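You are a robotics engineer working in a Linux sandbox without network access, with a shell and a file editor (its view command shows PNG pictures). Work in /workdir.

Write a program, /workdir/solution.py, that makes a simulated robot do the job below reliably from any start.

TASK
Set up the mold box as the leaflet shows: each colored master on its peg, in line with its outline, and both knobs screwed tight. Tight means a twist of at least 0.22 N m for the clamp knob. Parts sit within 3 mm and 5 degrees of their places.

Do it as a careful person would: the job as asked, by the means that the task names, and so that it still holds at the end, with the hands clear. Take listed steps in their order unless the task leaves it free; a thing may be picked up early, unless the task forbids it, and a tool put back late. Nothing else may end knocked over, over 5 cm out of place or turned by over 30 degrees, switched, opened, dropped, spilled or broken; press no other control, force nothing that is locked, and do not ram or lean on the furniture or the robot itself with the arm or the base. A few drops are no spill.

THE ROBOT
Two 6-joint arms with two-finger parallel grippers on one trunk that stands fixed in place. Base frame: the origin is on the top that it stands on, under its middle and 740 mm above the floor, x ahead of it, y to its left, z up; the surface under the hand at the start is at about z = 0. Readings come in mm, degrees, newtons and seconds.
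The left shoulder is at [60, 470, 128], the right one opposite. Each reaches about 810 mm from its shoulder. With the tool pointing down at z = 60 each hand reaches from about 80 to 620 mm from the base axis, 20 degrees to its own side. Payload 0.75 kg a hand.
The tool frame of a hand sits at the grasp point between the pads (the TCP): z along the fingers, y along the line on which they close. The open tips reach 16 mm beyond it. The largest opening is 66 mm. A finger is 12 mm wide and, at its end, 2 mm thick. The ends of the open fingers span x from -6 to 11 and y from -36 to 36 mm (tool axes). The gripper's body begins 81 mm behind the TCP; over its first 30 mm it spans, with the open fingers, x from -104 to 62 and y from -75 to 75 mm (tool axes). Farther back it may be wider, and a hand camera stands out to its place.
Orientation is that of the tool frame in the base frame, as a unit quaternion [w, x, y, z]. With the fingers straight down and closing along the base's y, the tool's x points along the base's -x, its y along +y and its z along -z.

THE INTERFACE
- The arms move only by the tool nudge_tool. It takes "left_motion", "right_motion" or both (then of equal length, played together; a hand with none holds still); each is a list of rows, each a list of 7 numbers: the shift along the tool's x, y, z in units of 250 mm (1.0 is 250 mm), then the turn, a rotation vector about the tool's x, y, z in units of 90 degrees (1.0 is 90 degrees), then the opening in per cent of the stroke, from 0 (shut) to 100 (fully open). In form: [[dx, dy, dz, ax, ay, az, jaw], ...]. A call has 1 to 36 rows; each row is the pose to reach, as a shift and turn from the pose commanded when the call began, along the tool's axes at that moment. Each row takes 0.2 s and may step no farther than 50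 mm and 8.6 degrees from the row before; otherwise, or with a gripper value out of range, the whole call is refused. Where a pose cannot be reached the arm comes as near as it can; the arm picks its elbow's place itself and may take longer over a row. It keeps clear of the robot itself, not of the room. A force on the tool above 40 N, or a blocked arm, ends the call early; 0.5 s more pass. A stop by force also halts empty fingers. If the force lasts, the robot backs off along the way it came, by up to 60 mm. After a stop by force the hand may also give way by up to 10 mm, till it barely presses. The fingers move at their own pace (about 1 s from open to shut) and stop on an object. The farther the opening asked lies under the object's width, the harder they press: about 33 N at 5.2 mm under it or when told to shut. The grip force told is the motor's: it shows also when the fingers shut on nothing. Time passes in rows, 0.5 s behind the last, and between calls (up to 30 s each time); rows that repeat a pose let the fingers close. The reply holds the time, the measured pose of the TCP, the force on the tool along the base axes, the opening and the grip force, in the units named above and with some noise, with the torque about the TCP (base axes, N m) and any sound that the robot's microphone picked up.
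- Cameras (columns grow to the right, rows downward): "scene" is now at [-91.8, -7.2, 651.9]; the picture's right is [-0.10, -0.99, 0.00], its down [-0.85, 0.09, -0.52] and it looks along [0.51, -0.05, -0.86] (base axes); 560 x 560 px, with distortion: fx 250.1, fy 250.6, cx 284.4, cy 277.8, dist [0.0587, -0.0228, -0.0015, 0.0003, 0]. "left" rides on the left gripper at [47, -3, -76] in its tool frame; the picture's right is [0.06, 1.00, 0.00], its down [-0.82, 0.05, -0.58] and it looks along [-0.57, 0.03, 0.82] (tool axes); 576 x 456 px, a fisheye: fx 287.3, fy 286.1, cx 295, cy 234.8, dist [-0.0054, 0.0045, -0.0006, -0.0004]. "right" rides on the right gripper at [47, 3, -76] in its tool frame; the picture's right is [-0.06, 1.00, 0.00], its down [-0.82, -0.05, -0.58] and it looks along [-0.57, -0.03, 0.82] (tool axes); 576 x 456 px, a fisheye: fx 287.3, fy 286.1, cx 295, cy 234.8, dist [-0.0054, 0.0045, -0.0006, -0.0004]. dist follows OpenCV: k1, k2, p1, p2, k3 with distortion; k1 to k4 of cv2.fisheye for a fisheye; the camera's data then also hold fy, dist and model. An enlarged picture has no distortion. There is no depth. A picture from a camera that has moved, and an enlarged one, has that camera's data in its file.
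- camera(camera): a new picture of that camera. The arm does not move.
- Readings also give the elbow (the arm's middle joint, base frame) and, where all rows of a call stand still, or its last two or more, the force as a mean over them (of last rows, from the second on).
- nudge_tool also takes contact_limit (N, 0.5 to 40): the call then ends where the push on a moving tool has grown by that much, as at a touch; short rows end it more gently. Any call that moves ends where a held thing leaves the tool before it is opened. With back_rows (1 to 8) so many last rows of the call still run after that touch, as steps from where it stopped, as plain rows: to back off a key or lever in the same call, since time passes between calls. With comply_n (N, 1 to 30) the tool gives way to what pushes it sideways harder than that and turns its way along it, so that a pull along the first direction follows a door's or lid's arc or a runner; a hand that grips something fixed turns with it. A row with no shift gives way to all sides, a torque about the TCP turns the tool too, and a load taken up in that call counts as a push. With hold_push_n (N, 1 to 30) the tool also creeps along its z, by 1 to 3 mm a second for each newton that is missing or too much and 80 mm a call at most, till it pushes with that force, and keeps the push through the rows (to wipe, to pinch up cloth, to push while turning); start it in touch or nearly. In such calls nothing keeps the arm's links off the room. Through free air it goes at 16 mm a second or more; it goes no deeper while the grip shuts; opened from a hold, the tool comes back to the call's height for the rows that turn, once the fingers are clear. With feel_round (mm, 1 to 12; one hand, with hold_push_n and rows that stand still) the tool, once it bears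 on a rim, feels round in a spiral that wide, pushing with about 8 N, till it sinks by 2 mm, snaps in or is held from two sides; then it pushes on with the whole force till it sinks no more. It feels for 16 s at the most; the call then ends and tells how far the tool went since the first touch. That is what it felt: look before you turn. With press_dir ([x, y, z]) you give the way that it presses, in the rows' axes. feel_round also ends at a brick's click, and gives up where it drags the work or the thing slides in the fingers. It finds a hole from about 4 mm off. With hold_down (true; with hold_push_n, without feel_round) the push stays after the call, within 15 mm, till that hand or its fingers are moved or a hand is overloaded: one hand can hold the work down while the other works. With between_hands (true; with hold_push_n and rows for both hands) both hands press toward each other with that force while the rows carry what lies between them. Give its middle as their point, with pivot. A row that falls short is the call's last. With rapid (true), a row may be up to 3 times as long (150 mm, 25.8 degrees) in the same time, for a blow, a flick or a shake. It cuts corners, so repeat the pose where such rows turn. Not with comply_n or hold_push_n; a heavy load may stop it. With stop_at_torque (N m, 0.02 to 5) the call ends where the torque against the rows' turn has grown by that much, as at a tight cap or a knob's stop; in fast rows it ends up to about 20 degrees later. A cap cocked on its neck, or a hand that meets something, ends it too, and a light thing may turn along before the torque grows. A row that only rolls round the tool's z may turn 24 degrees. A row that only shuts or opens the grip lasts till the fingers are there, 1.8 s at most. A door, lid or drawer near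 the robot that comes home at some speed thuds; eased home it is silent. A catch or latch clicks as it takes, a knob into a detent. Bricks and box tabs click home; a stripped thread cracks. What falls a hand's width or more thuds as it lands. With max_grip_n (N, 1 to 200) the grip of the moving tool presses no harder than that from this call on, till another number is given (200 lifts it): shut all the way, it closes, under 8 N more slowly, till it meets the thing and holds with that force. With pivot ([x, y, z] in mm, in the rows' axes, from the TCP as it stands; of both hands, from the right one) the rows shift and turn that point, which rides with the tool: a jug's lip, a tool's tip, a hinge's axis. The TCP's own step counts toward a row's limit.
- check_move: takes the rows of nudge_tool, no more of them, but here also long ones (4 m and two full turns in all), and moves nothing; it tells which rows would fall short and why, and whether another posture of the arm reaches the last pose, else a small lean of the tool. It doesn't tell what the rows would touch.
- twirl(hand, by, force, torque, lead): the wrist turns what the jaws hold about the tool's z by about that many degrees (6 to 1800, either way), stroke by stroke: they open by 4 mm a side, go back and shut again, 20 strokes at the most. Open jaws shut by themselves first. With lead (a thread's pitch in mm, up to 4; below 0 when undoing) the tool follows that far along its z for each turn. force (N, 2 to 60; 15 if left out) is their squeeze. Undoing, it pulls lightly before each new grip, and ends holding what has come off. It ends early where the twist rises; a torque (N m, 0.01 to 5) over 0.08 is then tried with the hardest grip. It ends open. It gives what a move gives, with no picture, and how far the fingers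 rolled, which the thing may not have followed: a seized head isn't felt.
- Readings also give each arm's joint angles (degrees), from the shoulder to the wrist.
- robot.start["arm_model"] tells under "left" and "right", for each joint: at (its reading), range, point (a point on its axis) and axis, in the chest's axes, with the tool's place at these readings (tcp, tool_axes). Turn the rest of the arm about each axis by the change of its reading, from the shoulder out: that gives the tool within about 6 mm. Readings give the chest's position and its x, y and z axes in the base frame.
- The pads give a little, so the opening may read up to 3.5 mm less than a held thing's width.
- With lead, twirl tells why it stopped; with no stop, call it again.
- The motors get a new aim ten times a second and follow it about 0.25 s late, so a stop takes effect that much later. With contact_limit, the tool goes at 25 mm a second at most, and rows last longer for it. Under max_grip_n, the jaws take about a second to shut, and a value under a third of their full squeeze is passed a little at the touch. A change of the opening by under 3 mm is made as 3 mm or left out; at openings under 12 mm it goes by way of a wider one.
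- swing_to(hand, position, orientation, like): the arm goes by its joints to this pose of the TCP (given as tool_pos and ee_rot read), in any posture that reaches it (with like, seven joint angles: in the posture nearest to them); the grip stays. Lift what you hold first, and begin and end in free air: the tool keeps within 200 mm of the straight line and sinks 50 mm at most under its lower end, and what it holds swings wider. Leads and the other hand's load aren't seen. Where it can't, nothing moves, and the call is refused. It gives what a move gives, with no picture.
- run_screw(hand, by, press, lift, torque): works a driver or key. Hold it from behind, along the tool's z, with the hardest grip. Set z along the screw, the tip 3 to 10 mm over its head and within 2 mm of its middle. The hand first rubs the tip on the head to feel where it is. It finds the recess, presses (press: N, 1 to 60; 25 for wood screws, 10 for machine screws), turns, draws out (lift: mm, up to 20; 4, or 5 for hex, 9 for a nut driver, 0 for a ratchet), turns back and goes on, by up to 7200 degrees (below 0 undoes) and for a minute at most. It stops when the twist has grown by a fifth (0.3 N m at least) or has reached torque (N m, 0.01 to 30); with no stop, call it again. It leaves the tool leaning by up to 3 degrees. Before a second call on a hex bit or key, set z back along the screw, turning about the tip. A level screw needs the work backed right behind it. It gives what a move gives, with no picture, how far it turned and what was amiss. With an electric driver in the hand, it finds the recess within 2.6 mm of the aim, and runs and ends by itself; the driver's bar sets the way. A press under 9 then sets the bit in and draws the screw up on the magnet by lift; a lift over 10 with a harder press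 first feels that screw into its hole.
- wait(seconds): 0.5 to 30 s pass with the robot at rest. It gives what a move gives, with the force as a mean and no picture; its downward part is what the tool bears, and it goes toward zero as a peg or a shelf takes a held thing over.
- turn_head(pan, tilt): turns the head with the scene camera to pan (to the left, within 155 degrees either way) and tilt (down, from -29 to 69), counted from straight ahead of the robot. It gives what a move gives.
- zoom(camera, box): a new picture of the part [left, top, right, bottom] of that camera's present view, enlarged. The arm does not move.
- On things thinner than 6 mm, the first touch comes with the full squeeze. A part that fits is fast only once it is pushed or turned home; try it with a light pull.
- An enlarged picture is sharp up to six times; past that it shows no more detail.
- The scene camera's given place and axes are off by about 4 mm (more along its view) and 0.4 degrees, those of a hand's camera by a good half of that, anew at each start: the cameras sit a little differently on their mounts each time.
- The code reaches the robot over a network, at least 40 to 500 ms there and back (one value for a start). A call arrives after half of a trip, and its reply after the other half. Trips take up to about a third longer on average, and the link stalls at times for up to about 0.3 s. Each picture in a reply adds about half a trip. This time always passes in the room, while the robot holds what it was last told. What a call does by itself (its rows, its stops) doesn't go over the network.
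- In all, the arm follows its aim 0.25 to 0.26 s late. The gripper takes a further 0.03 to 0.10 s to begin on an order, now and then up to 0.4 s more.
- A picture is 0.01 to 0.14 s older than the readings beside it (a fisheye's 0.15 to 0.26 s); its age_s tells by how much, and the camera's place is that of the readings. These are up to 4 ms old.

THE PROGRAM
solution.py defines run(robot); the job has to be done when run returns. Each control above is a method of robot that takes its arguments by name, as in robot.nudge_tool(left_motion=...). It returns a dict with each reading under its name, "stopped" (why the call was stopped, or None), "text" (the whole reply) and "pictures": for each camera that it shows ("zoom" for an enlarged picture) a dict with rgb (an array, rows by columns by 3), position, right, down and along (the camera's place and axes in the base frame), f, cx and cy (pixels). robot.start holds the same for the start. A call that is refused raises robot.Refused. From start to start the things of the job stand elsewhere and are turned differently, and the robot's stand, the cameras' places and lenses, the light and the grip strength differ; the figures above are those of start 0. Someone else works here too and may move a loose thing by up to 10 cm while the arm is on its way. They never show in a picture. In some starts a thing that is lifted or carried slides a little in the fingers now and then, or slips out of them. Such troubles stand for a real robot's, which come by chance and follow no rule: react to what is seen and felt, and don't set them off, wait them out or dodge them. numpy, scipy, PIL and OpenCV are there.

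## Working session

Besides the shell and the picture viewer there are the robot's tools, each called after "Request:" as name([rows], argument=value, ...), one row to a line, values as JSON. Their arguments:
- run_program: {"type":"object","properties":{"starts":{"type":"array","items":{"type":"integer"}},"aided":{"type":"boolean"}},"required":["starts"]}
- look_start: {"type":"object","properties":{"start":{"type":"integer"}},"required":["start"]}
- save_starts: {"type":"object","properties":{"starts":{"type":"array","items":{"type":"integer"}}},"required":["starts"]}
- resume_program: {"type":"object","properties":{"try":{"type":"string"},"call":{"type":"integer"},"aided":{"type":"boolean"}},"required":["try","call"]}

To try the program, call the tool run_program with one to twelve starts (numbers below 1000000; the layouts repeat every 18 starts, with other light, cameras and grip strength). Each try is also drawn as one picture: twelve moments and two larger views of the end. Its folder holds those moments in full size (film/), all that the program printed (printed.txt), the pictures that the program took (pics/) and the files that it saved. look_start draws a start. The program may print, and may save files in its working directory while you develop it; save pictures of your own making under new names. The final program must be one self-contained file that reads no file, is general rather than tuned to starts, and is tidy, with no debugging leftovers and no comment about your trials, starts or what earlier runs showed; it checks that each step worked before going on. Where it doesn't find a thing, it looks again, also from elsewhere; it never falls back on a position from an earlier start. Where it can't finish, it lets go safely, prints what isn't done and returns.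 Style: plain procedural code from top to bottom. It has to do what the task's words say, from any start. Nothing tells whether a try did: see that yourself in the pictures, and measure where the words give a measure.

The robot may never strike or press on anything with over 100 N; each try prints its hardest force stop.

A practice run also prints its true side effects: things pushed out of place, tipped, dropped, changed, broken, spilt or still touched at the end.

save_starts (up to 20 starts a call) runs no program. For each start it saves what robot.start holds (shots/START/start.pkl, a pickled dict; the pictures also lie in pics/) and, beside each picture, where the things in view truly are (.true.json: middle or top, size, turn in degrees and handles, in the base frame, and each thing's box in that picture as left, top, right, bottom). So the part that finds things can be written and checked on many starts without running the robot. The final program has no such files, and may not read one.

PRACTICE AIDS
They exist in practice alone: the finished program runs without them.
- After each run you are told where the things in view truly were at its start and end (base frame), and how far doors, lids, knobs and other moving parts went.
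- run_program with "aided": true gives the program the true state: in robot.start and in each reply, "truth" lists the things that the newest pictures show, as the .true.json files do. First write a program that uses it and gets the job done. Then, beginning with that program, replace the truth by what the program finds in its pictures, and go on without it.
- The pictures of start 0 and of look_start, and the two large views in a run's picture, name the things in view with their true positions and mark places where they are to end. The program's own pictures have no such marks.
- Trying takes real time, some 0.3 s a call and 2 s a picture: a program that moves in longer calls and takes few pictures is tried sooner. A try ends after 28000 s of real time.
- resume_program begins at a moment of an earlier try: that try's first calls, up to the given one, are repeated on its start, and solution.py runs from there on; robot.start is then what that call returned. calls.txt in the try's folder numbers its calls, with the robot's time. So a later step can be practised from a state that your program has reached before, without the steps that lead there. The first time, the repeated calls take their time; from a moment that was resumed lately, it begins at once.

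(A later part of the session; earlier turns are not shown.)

View /workdir/sheets/h82.png

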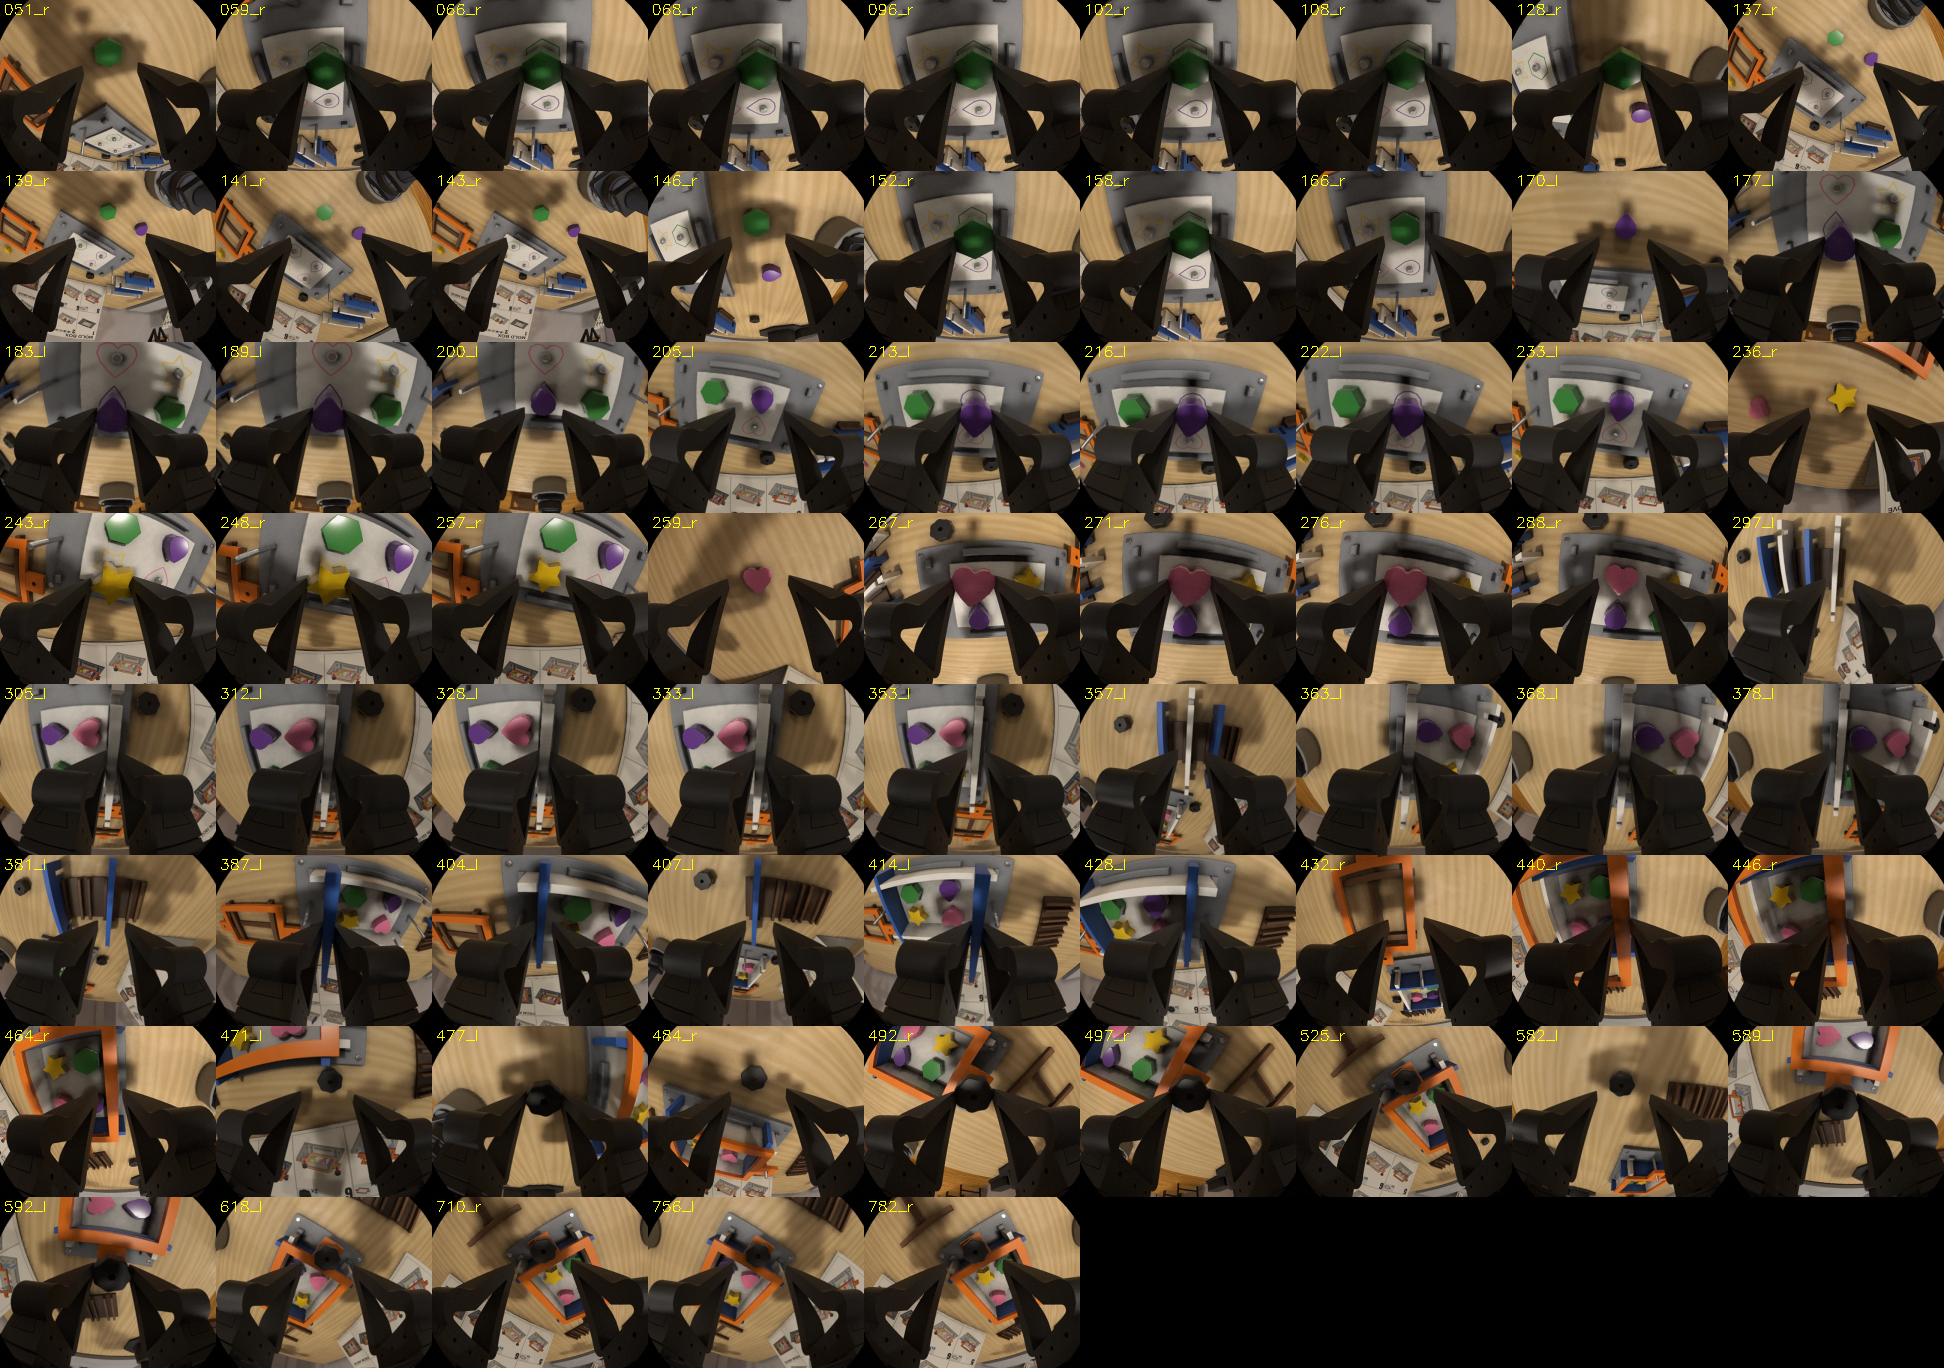

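View /workdir/sheets/h80.png

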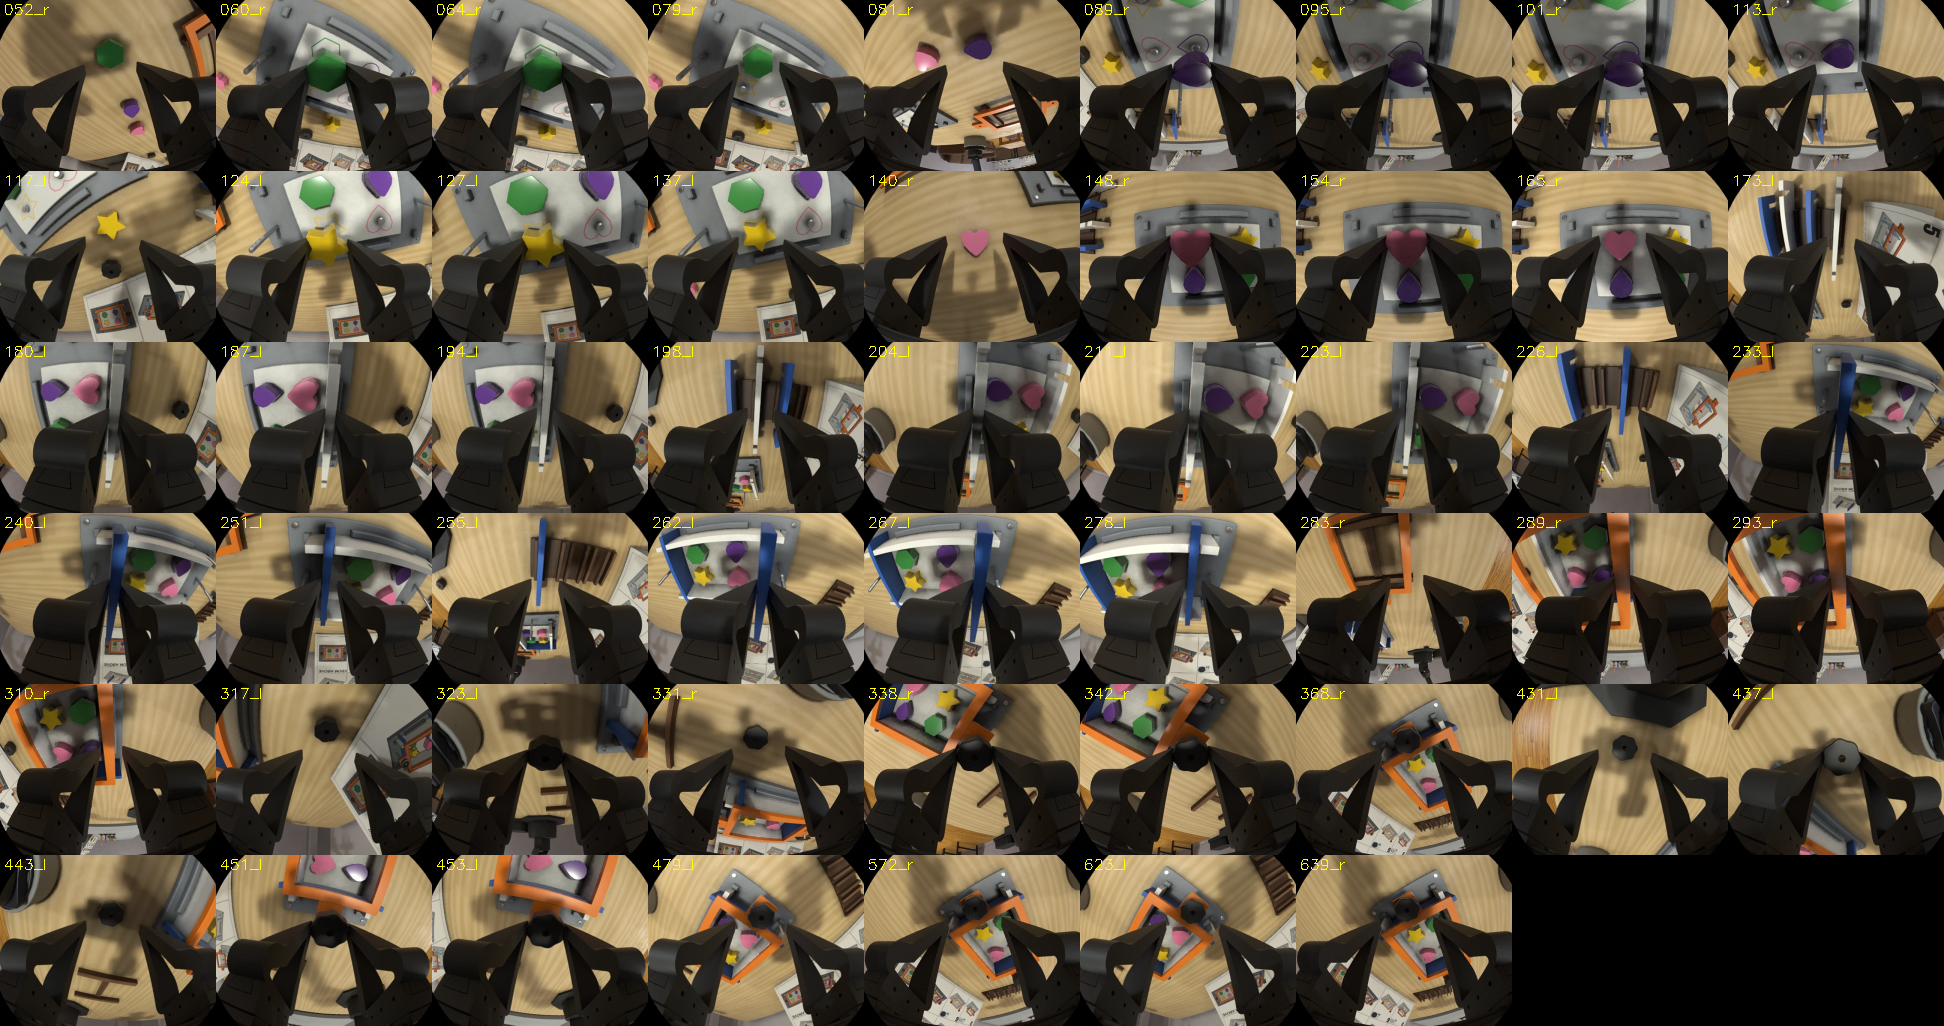

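View /workdir/sheets/h81.png

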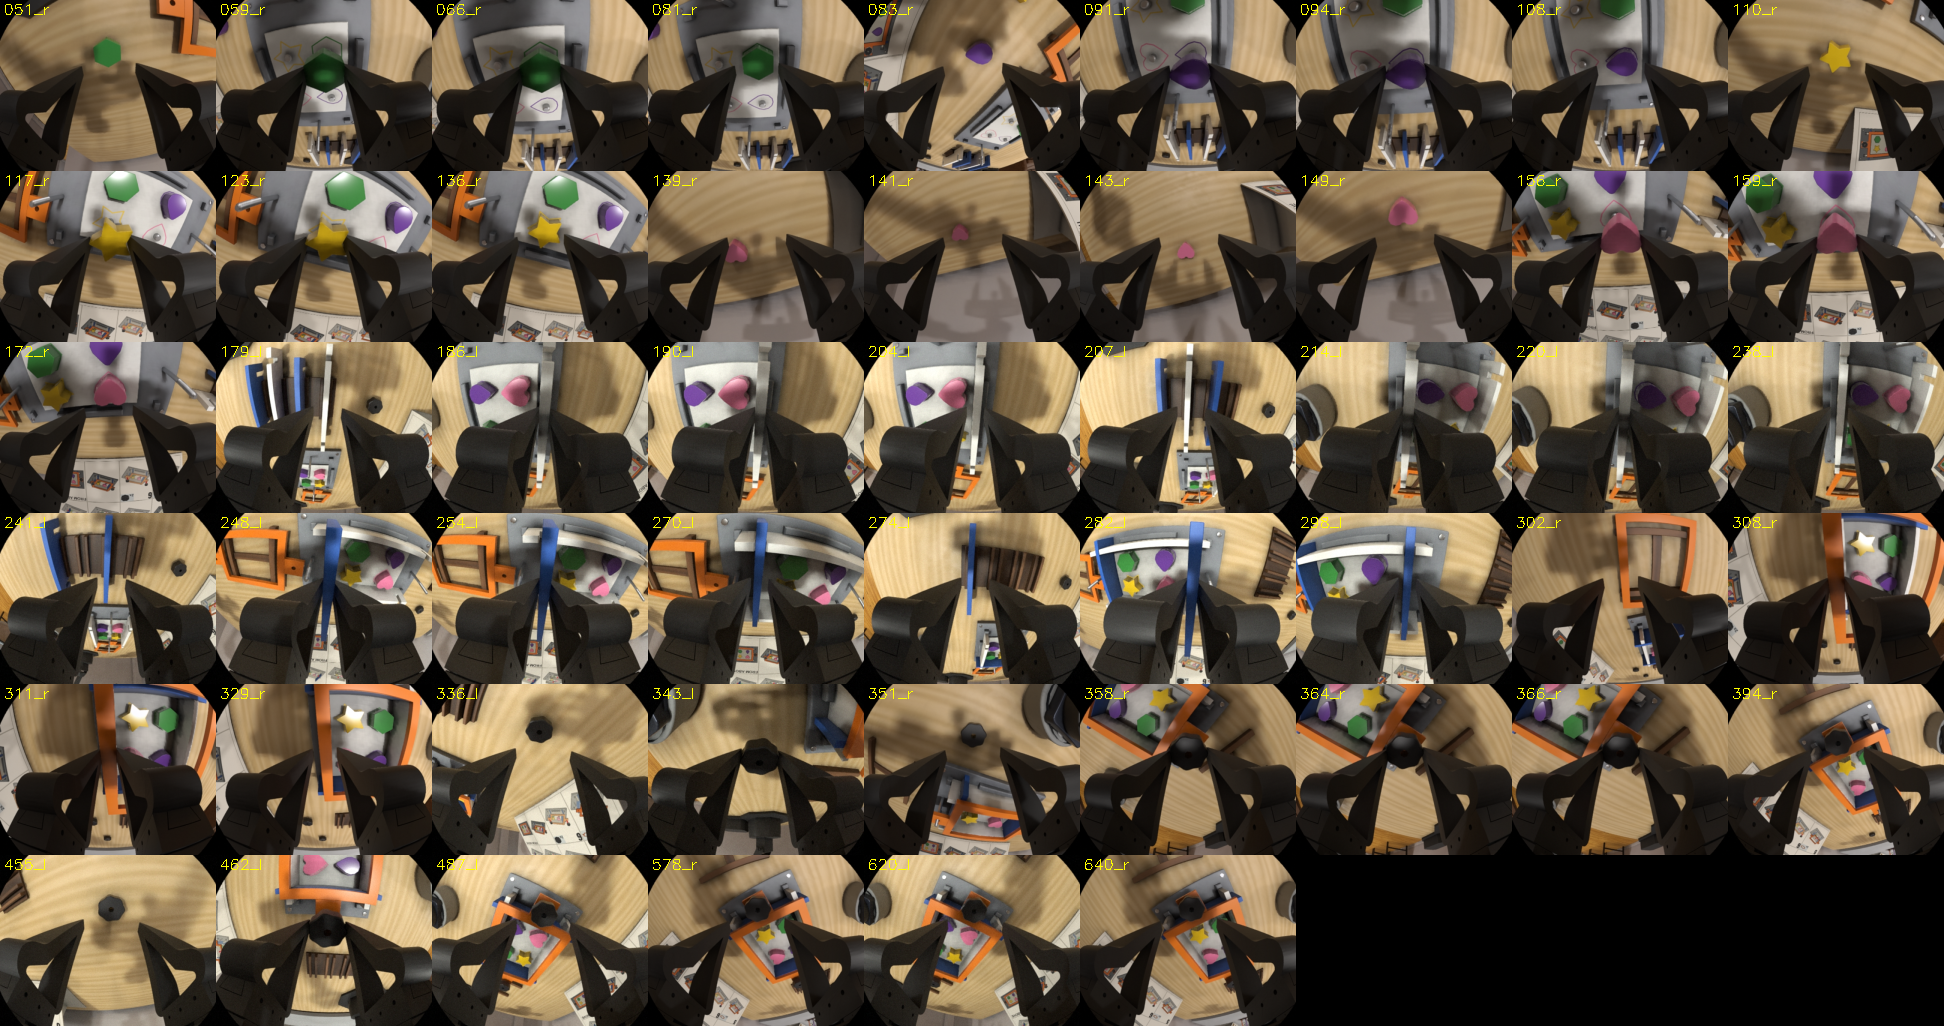

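View /workdir/sheets/h83.png

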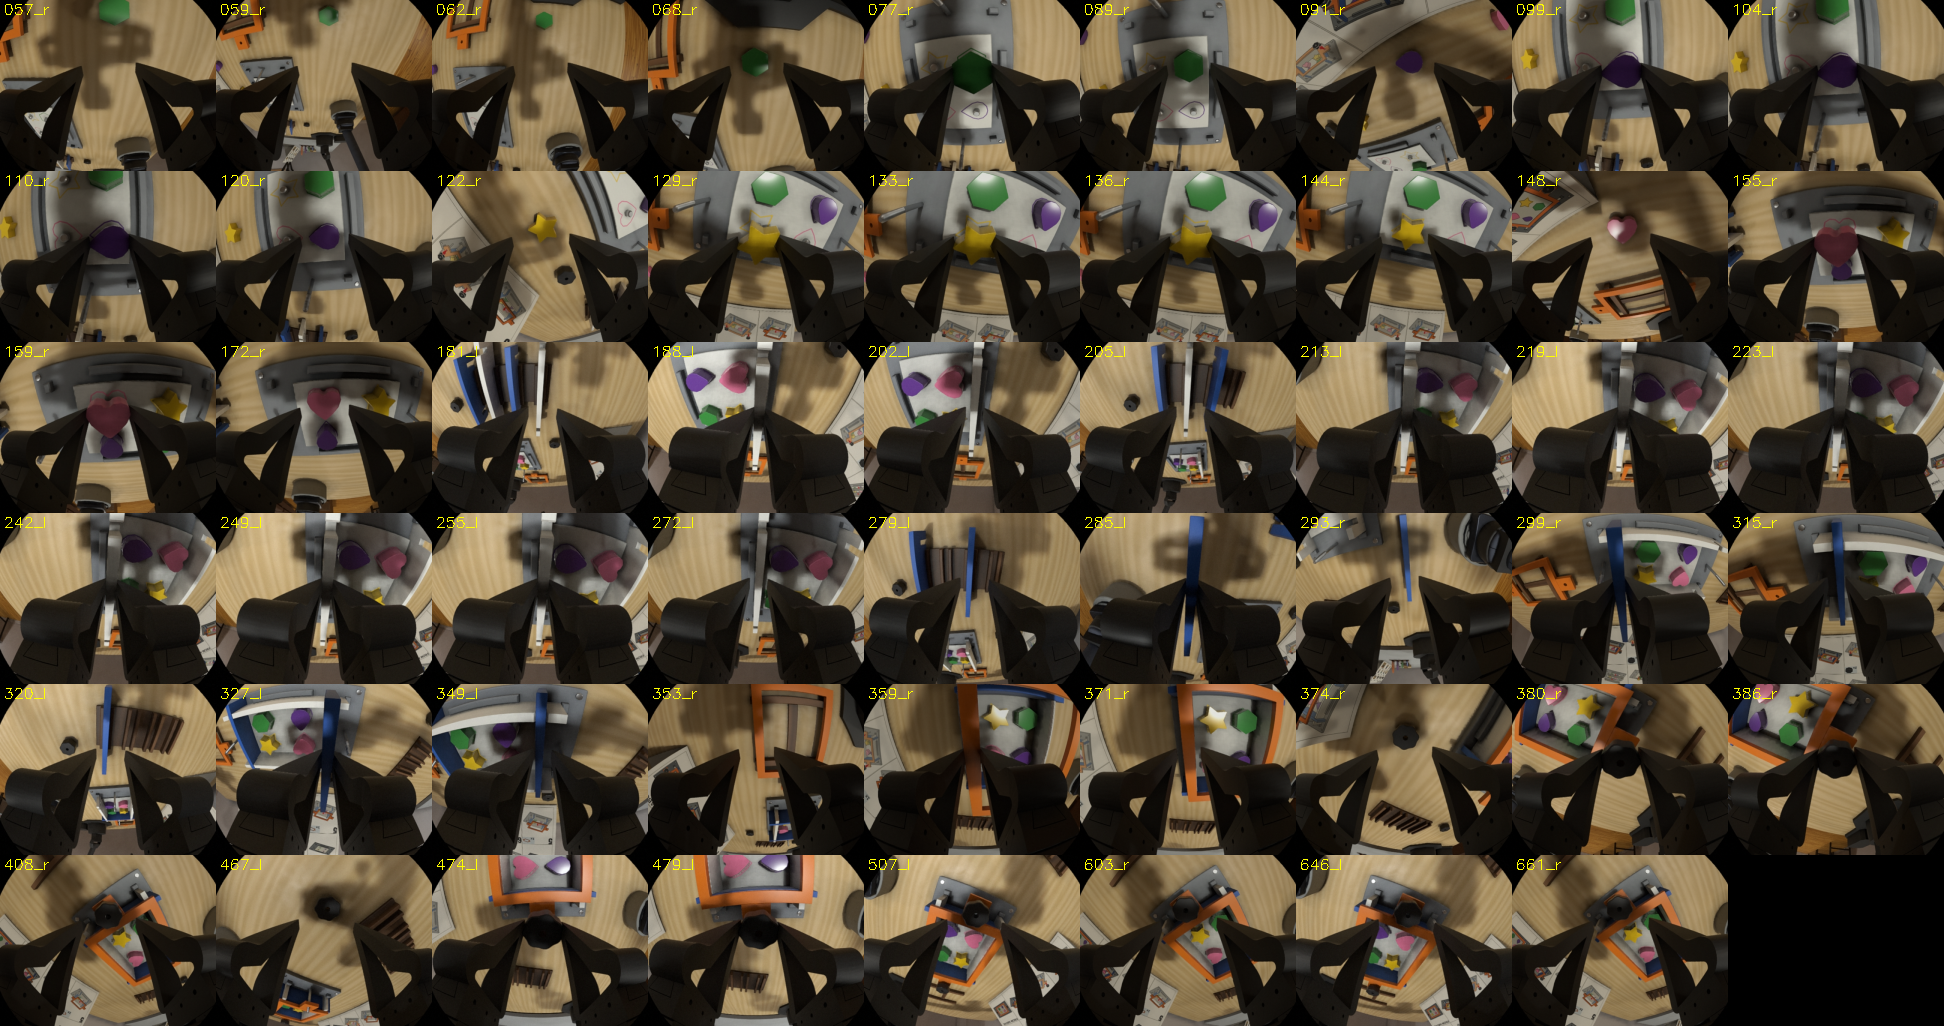

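View /workdir/sheets/h84.png

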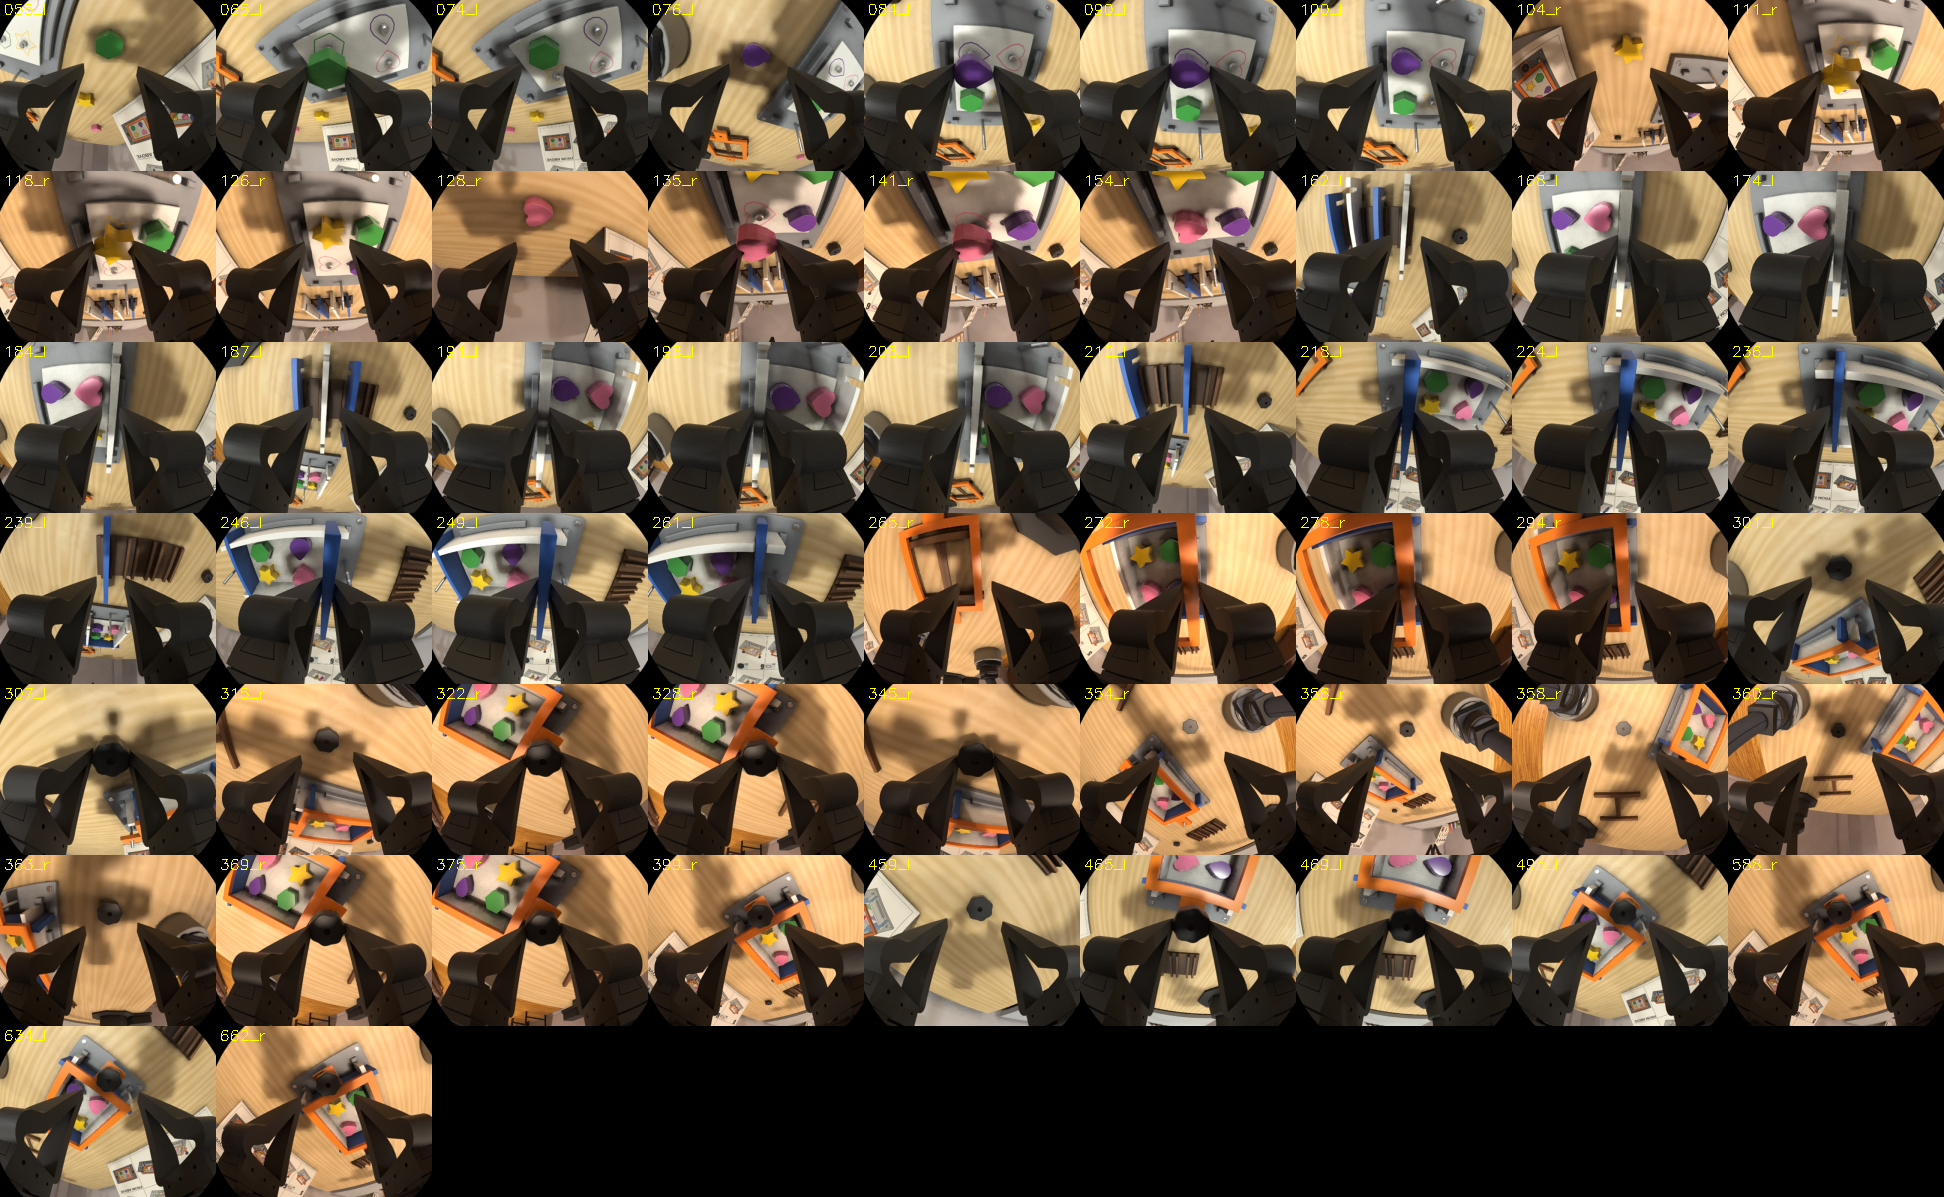

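View /workdir/sheets/h85.png

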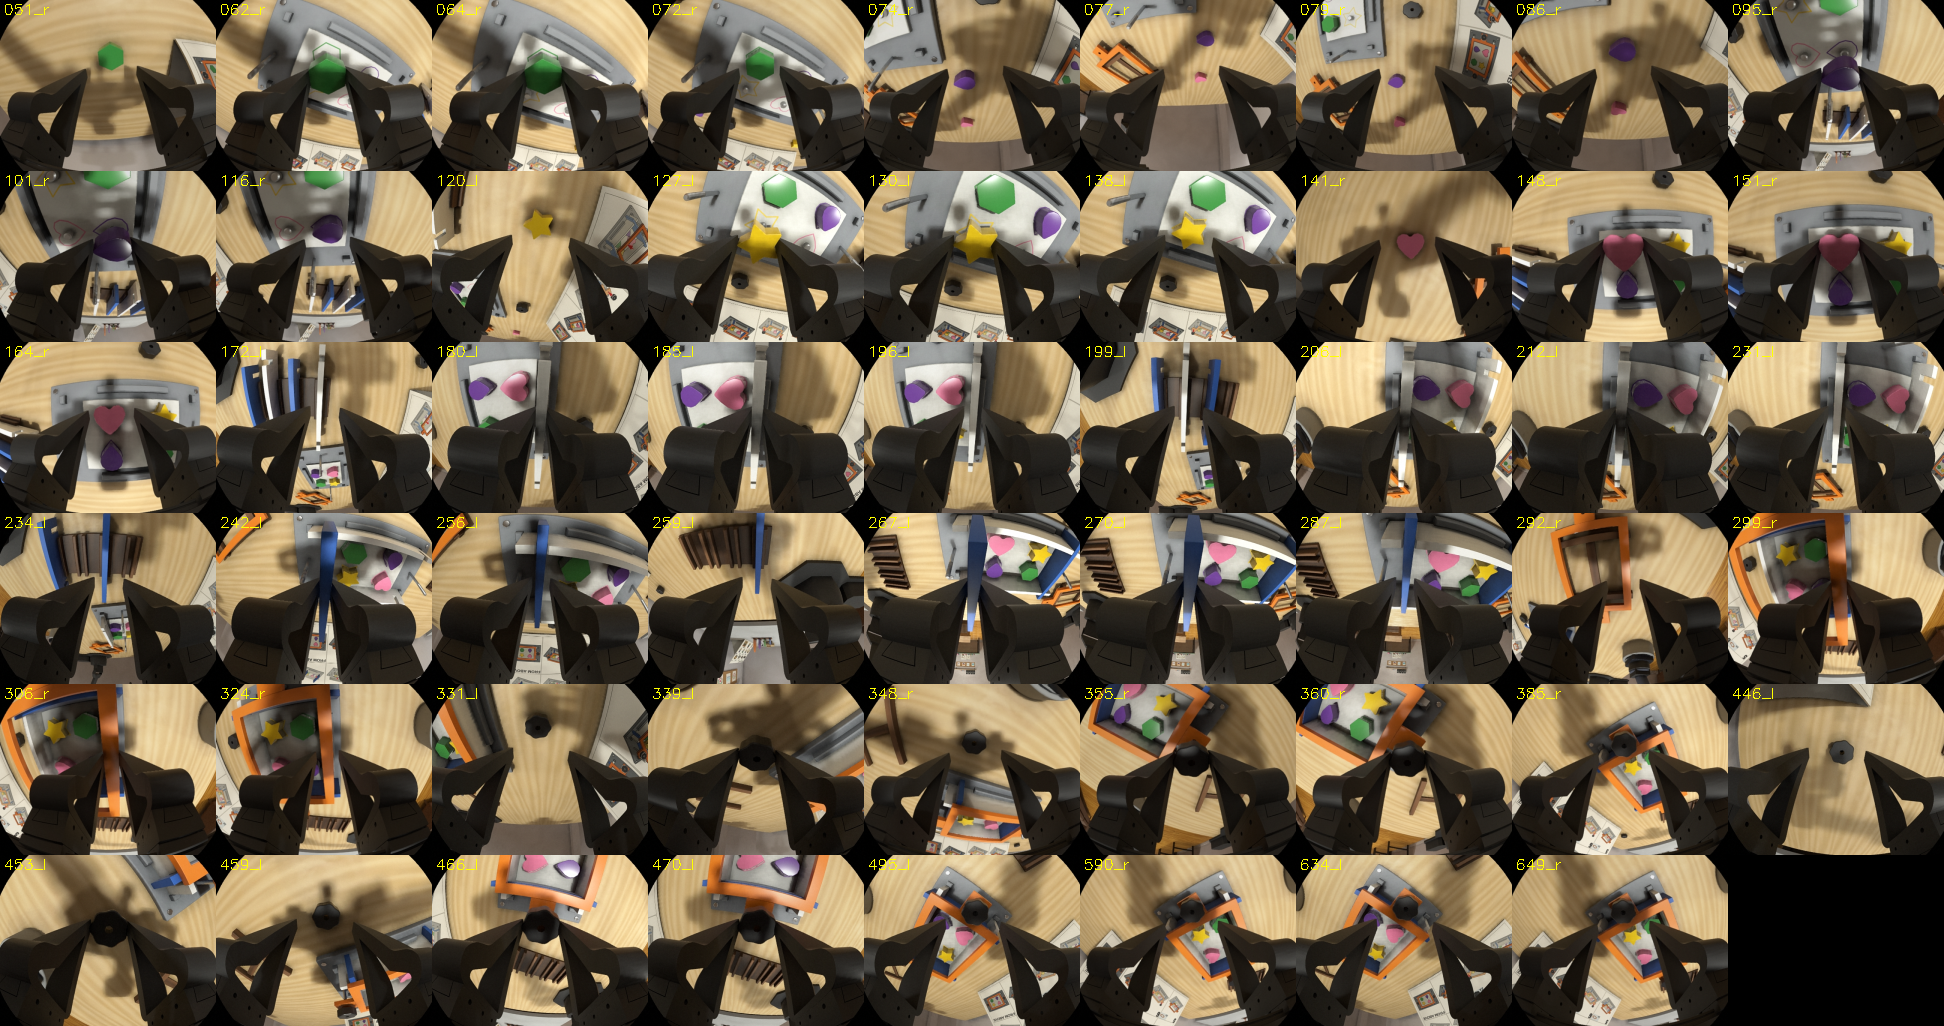

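View /workdir/sheets/h86.png

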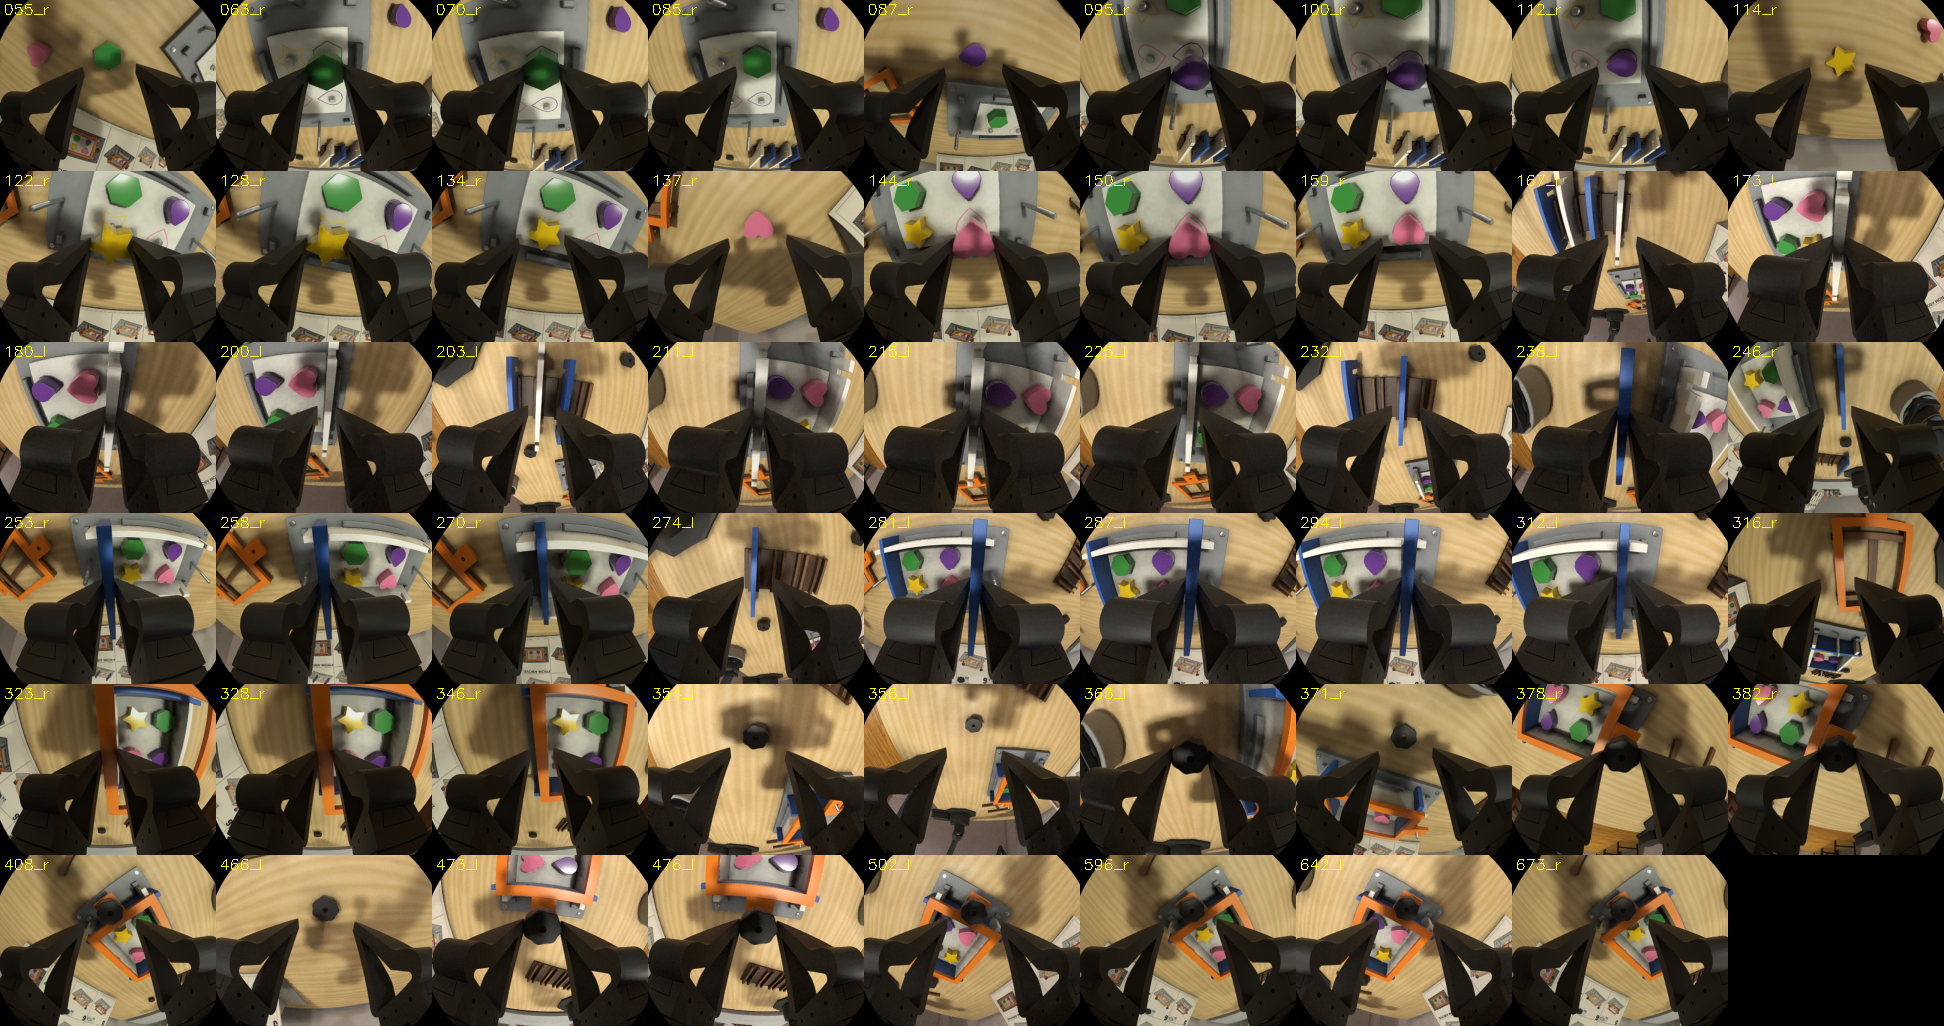

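View /workdir/sheets/h87.png

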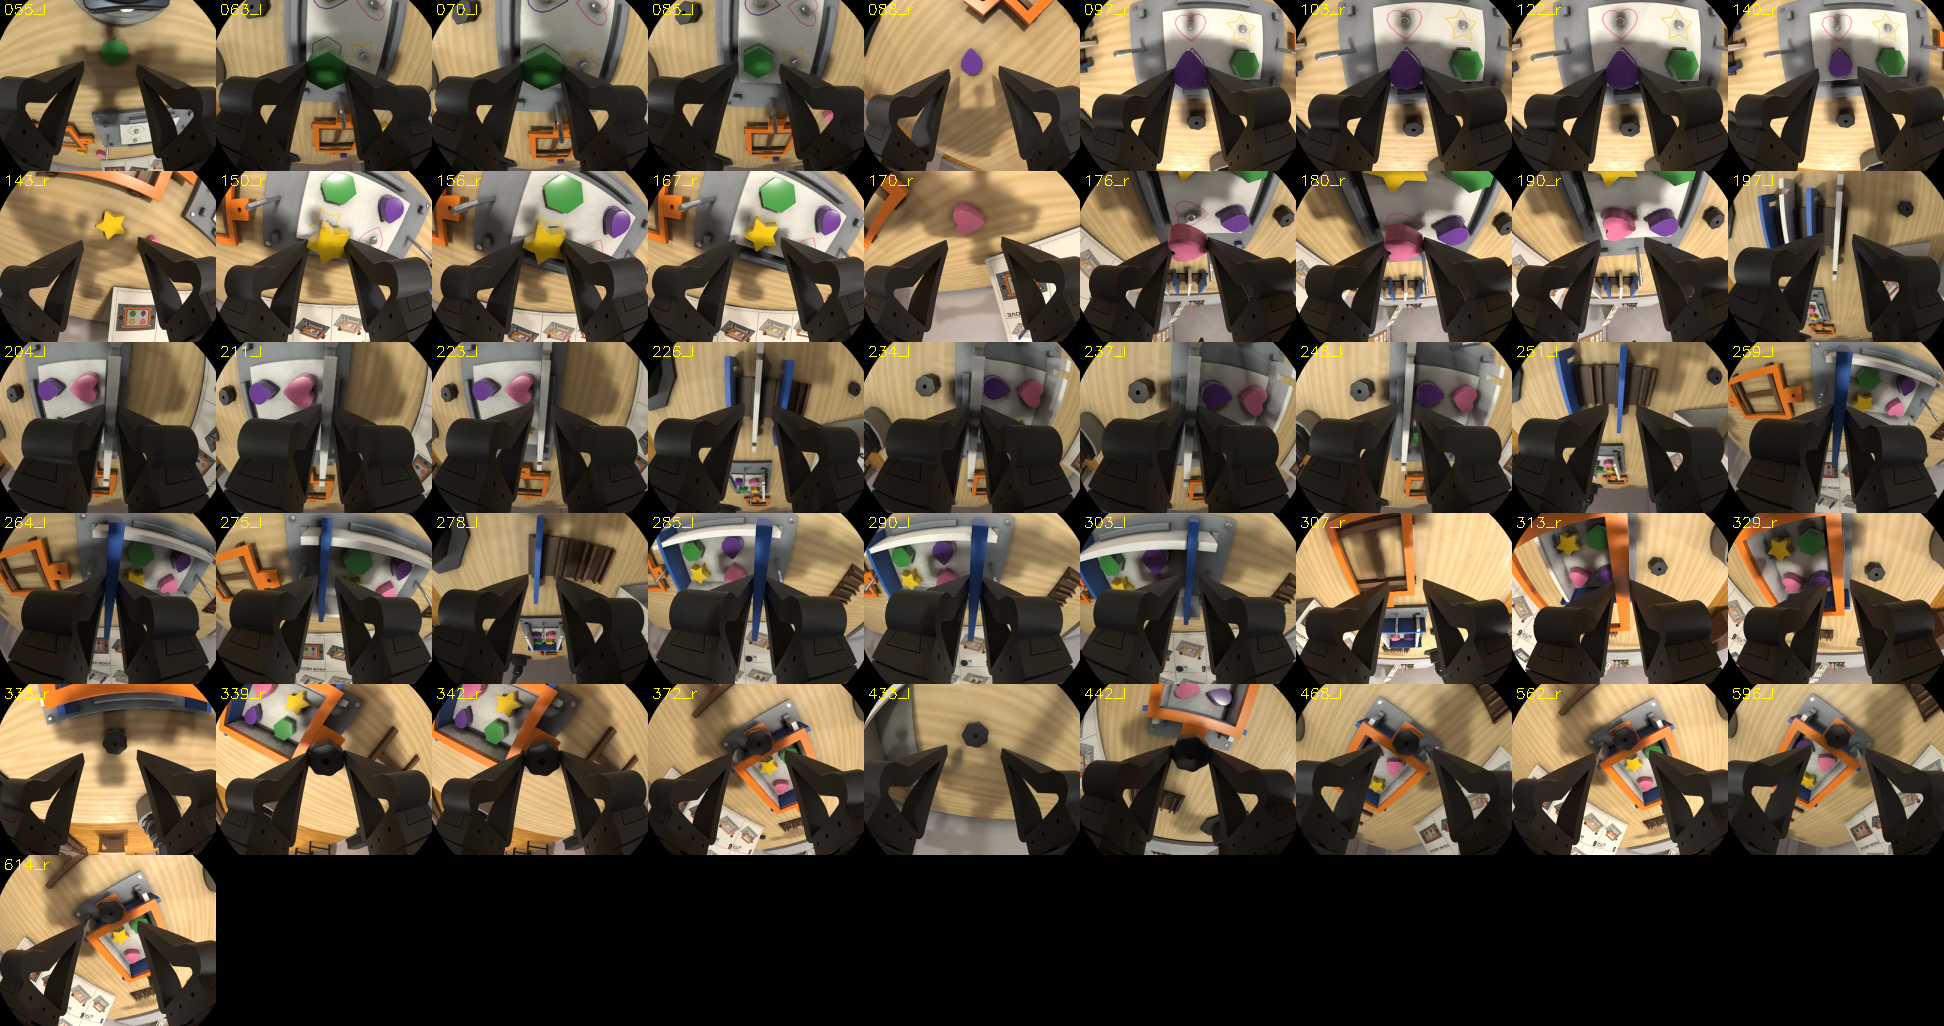

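```bash
cd /workdir && python3 -c "
import cv2,numpy as np
ims=[cv2.imread(f'runs/039_start79/pics/{n}_right.png') for n in ('144','155','159','171','177','225')]
cv2.imwrite('sheets/star79.png',np.vstack([np.hstack(ims[:3]),np.hstack(ims[3:])]))
"; md5sum solution.py runs/039_start79/solution.py
```

```text
d96a1703b62ced61b7d7dfc9676471e0  solution.py
d96a1703b62ced61b7d7dfc9676471e0  runs/039_start79/solution.py
```

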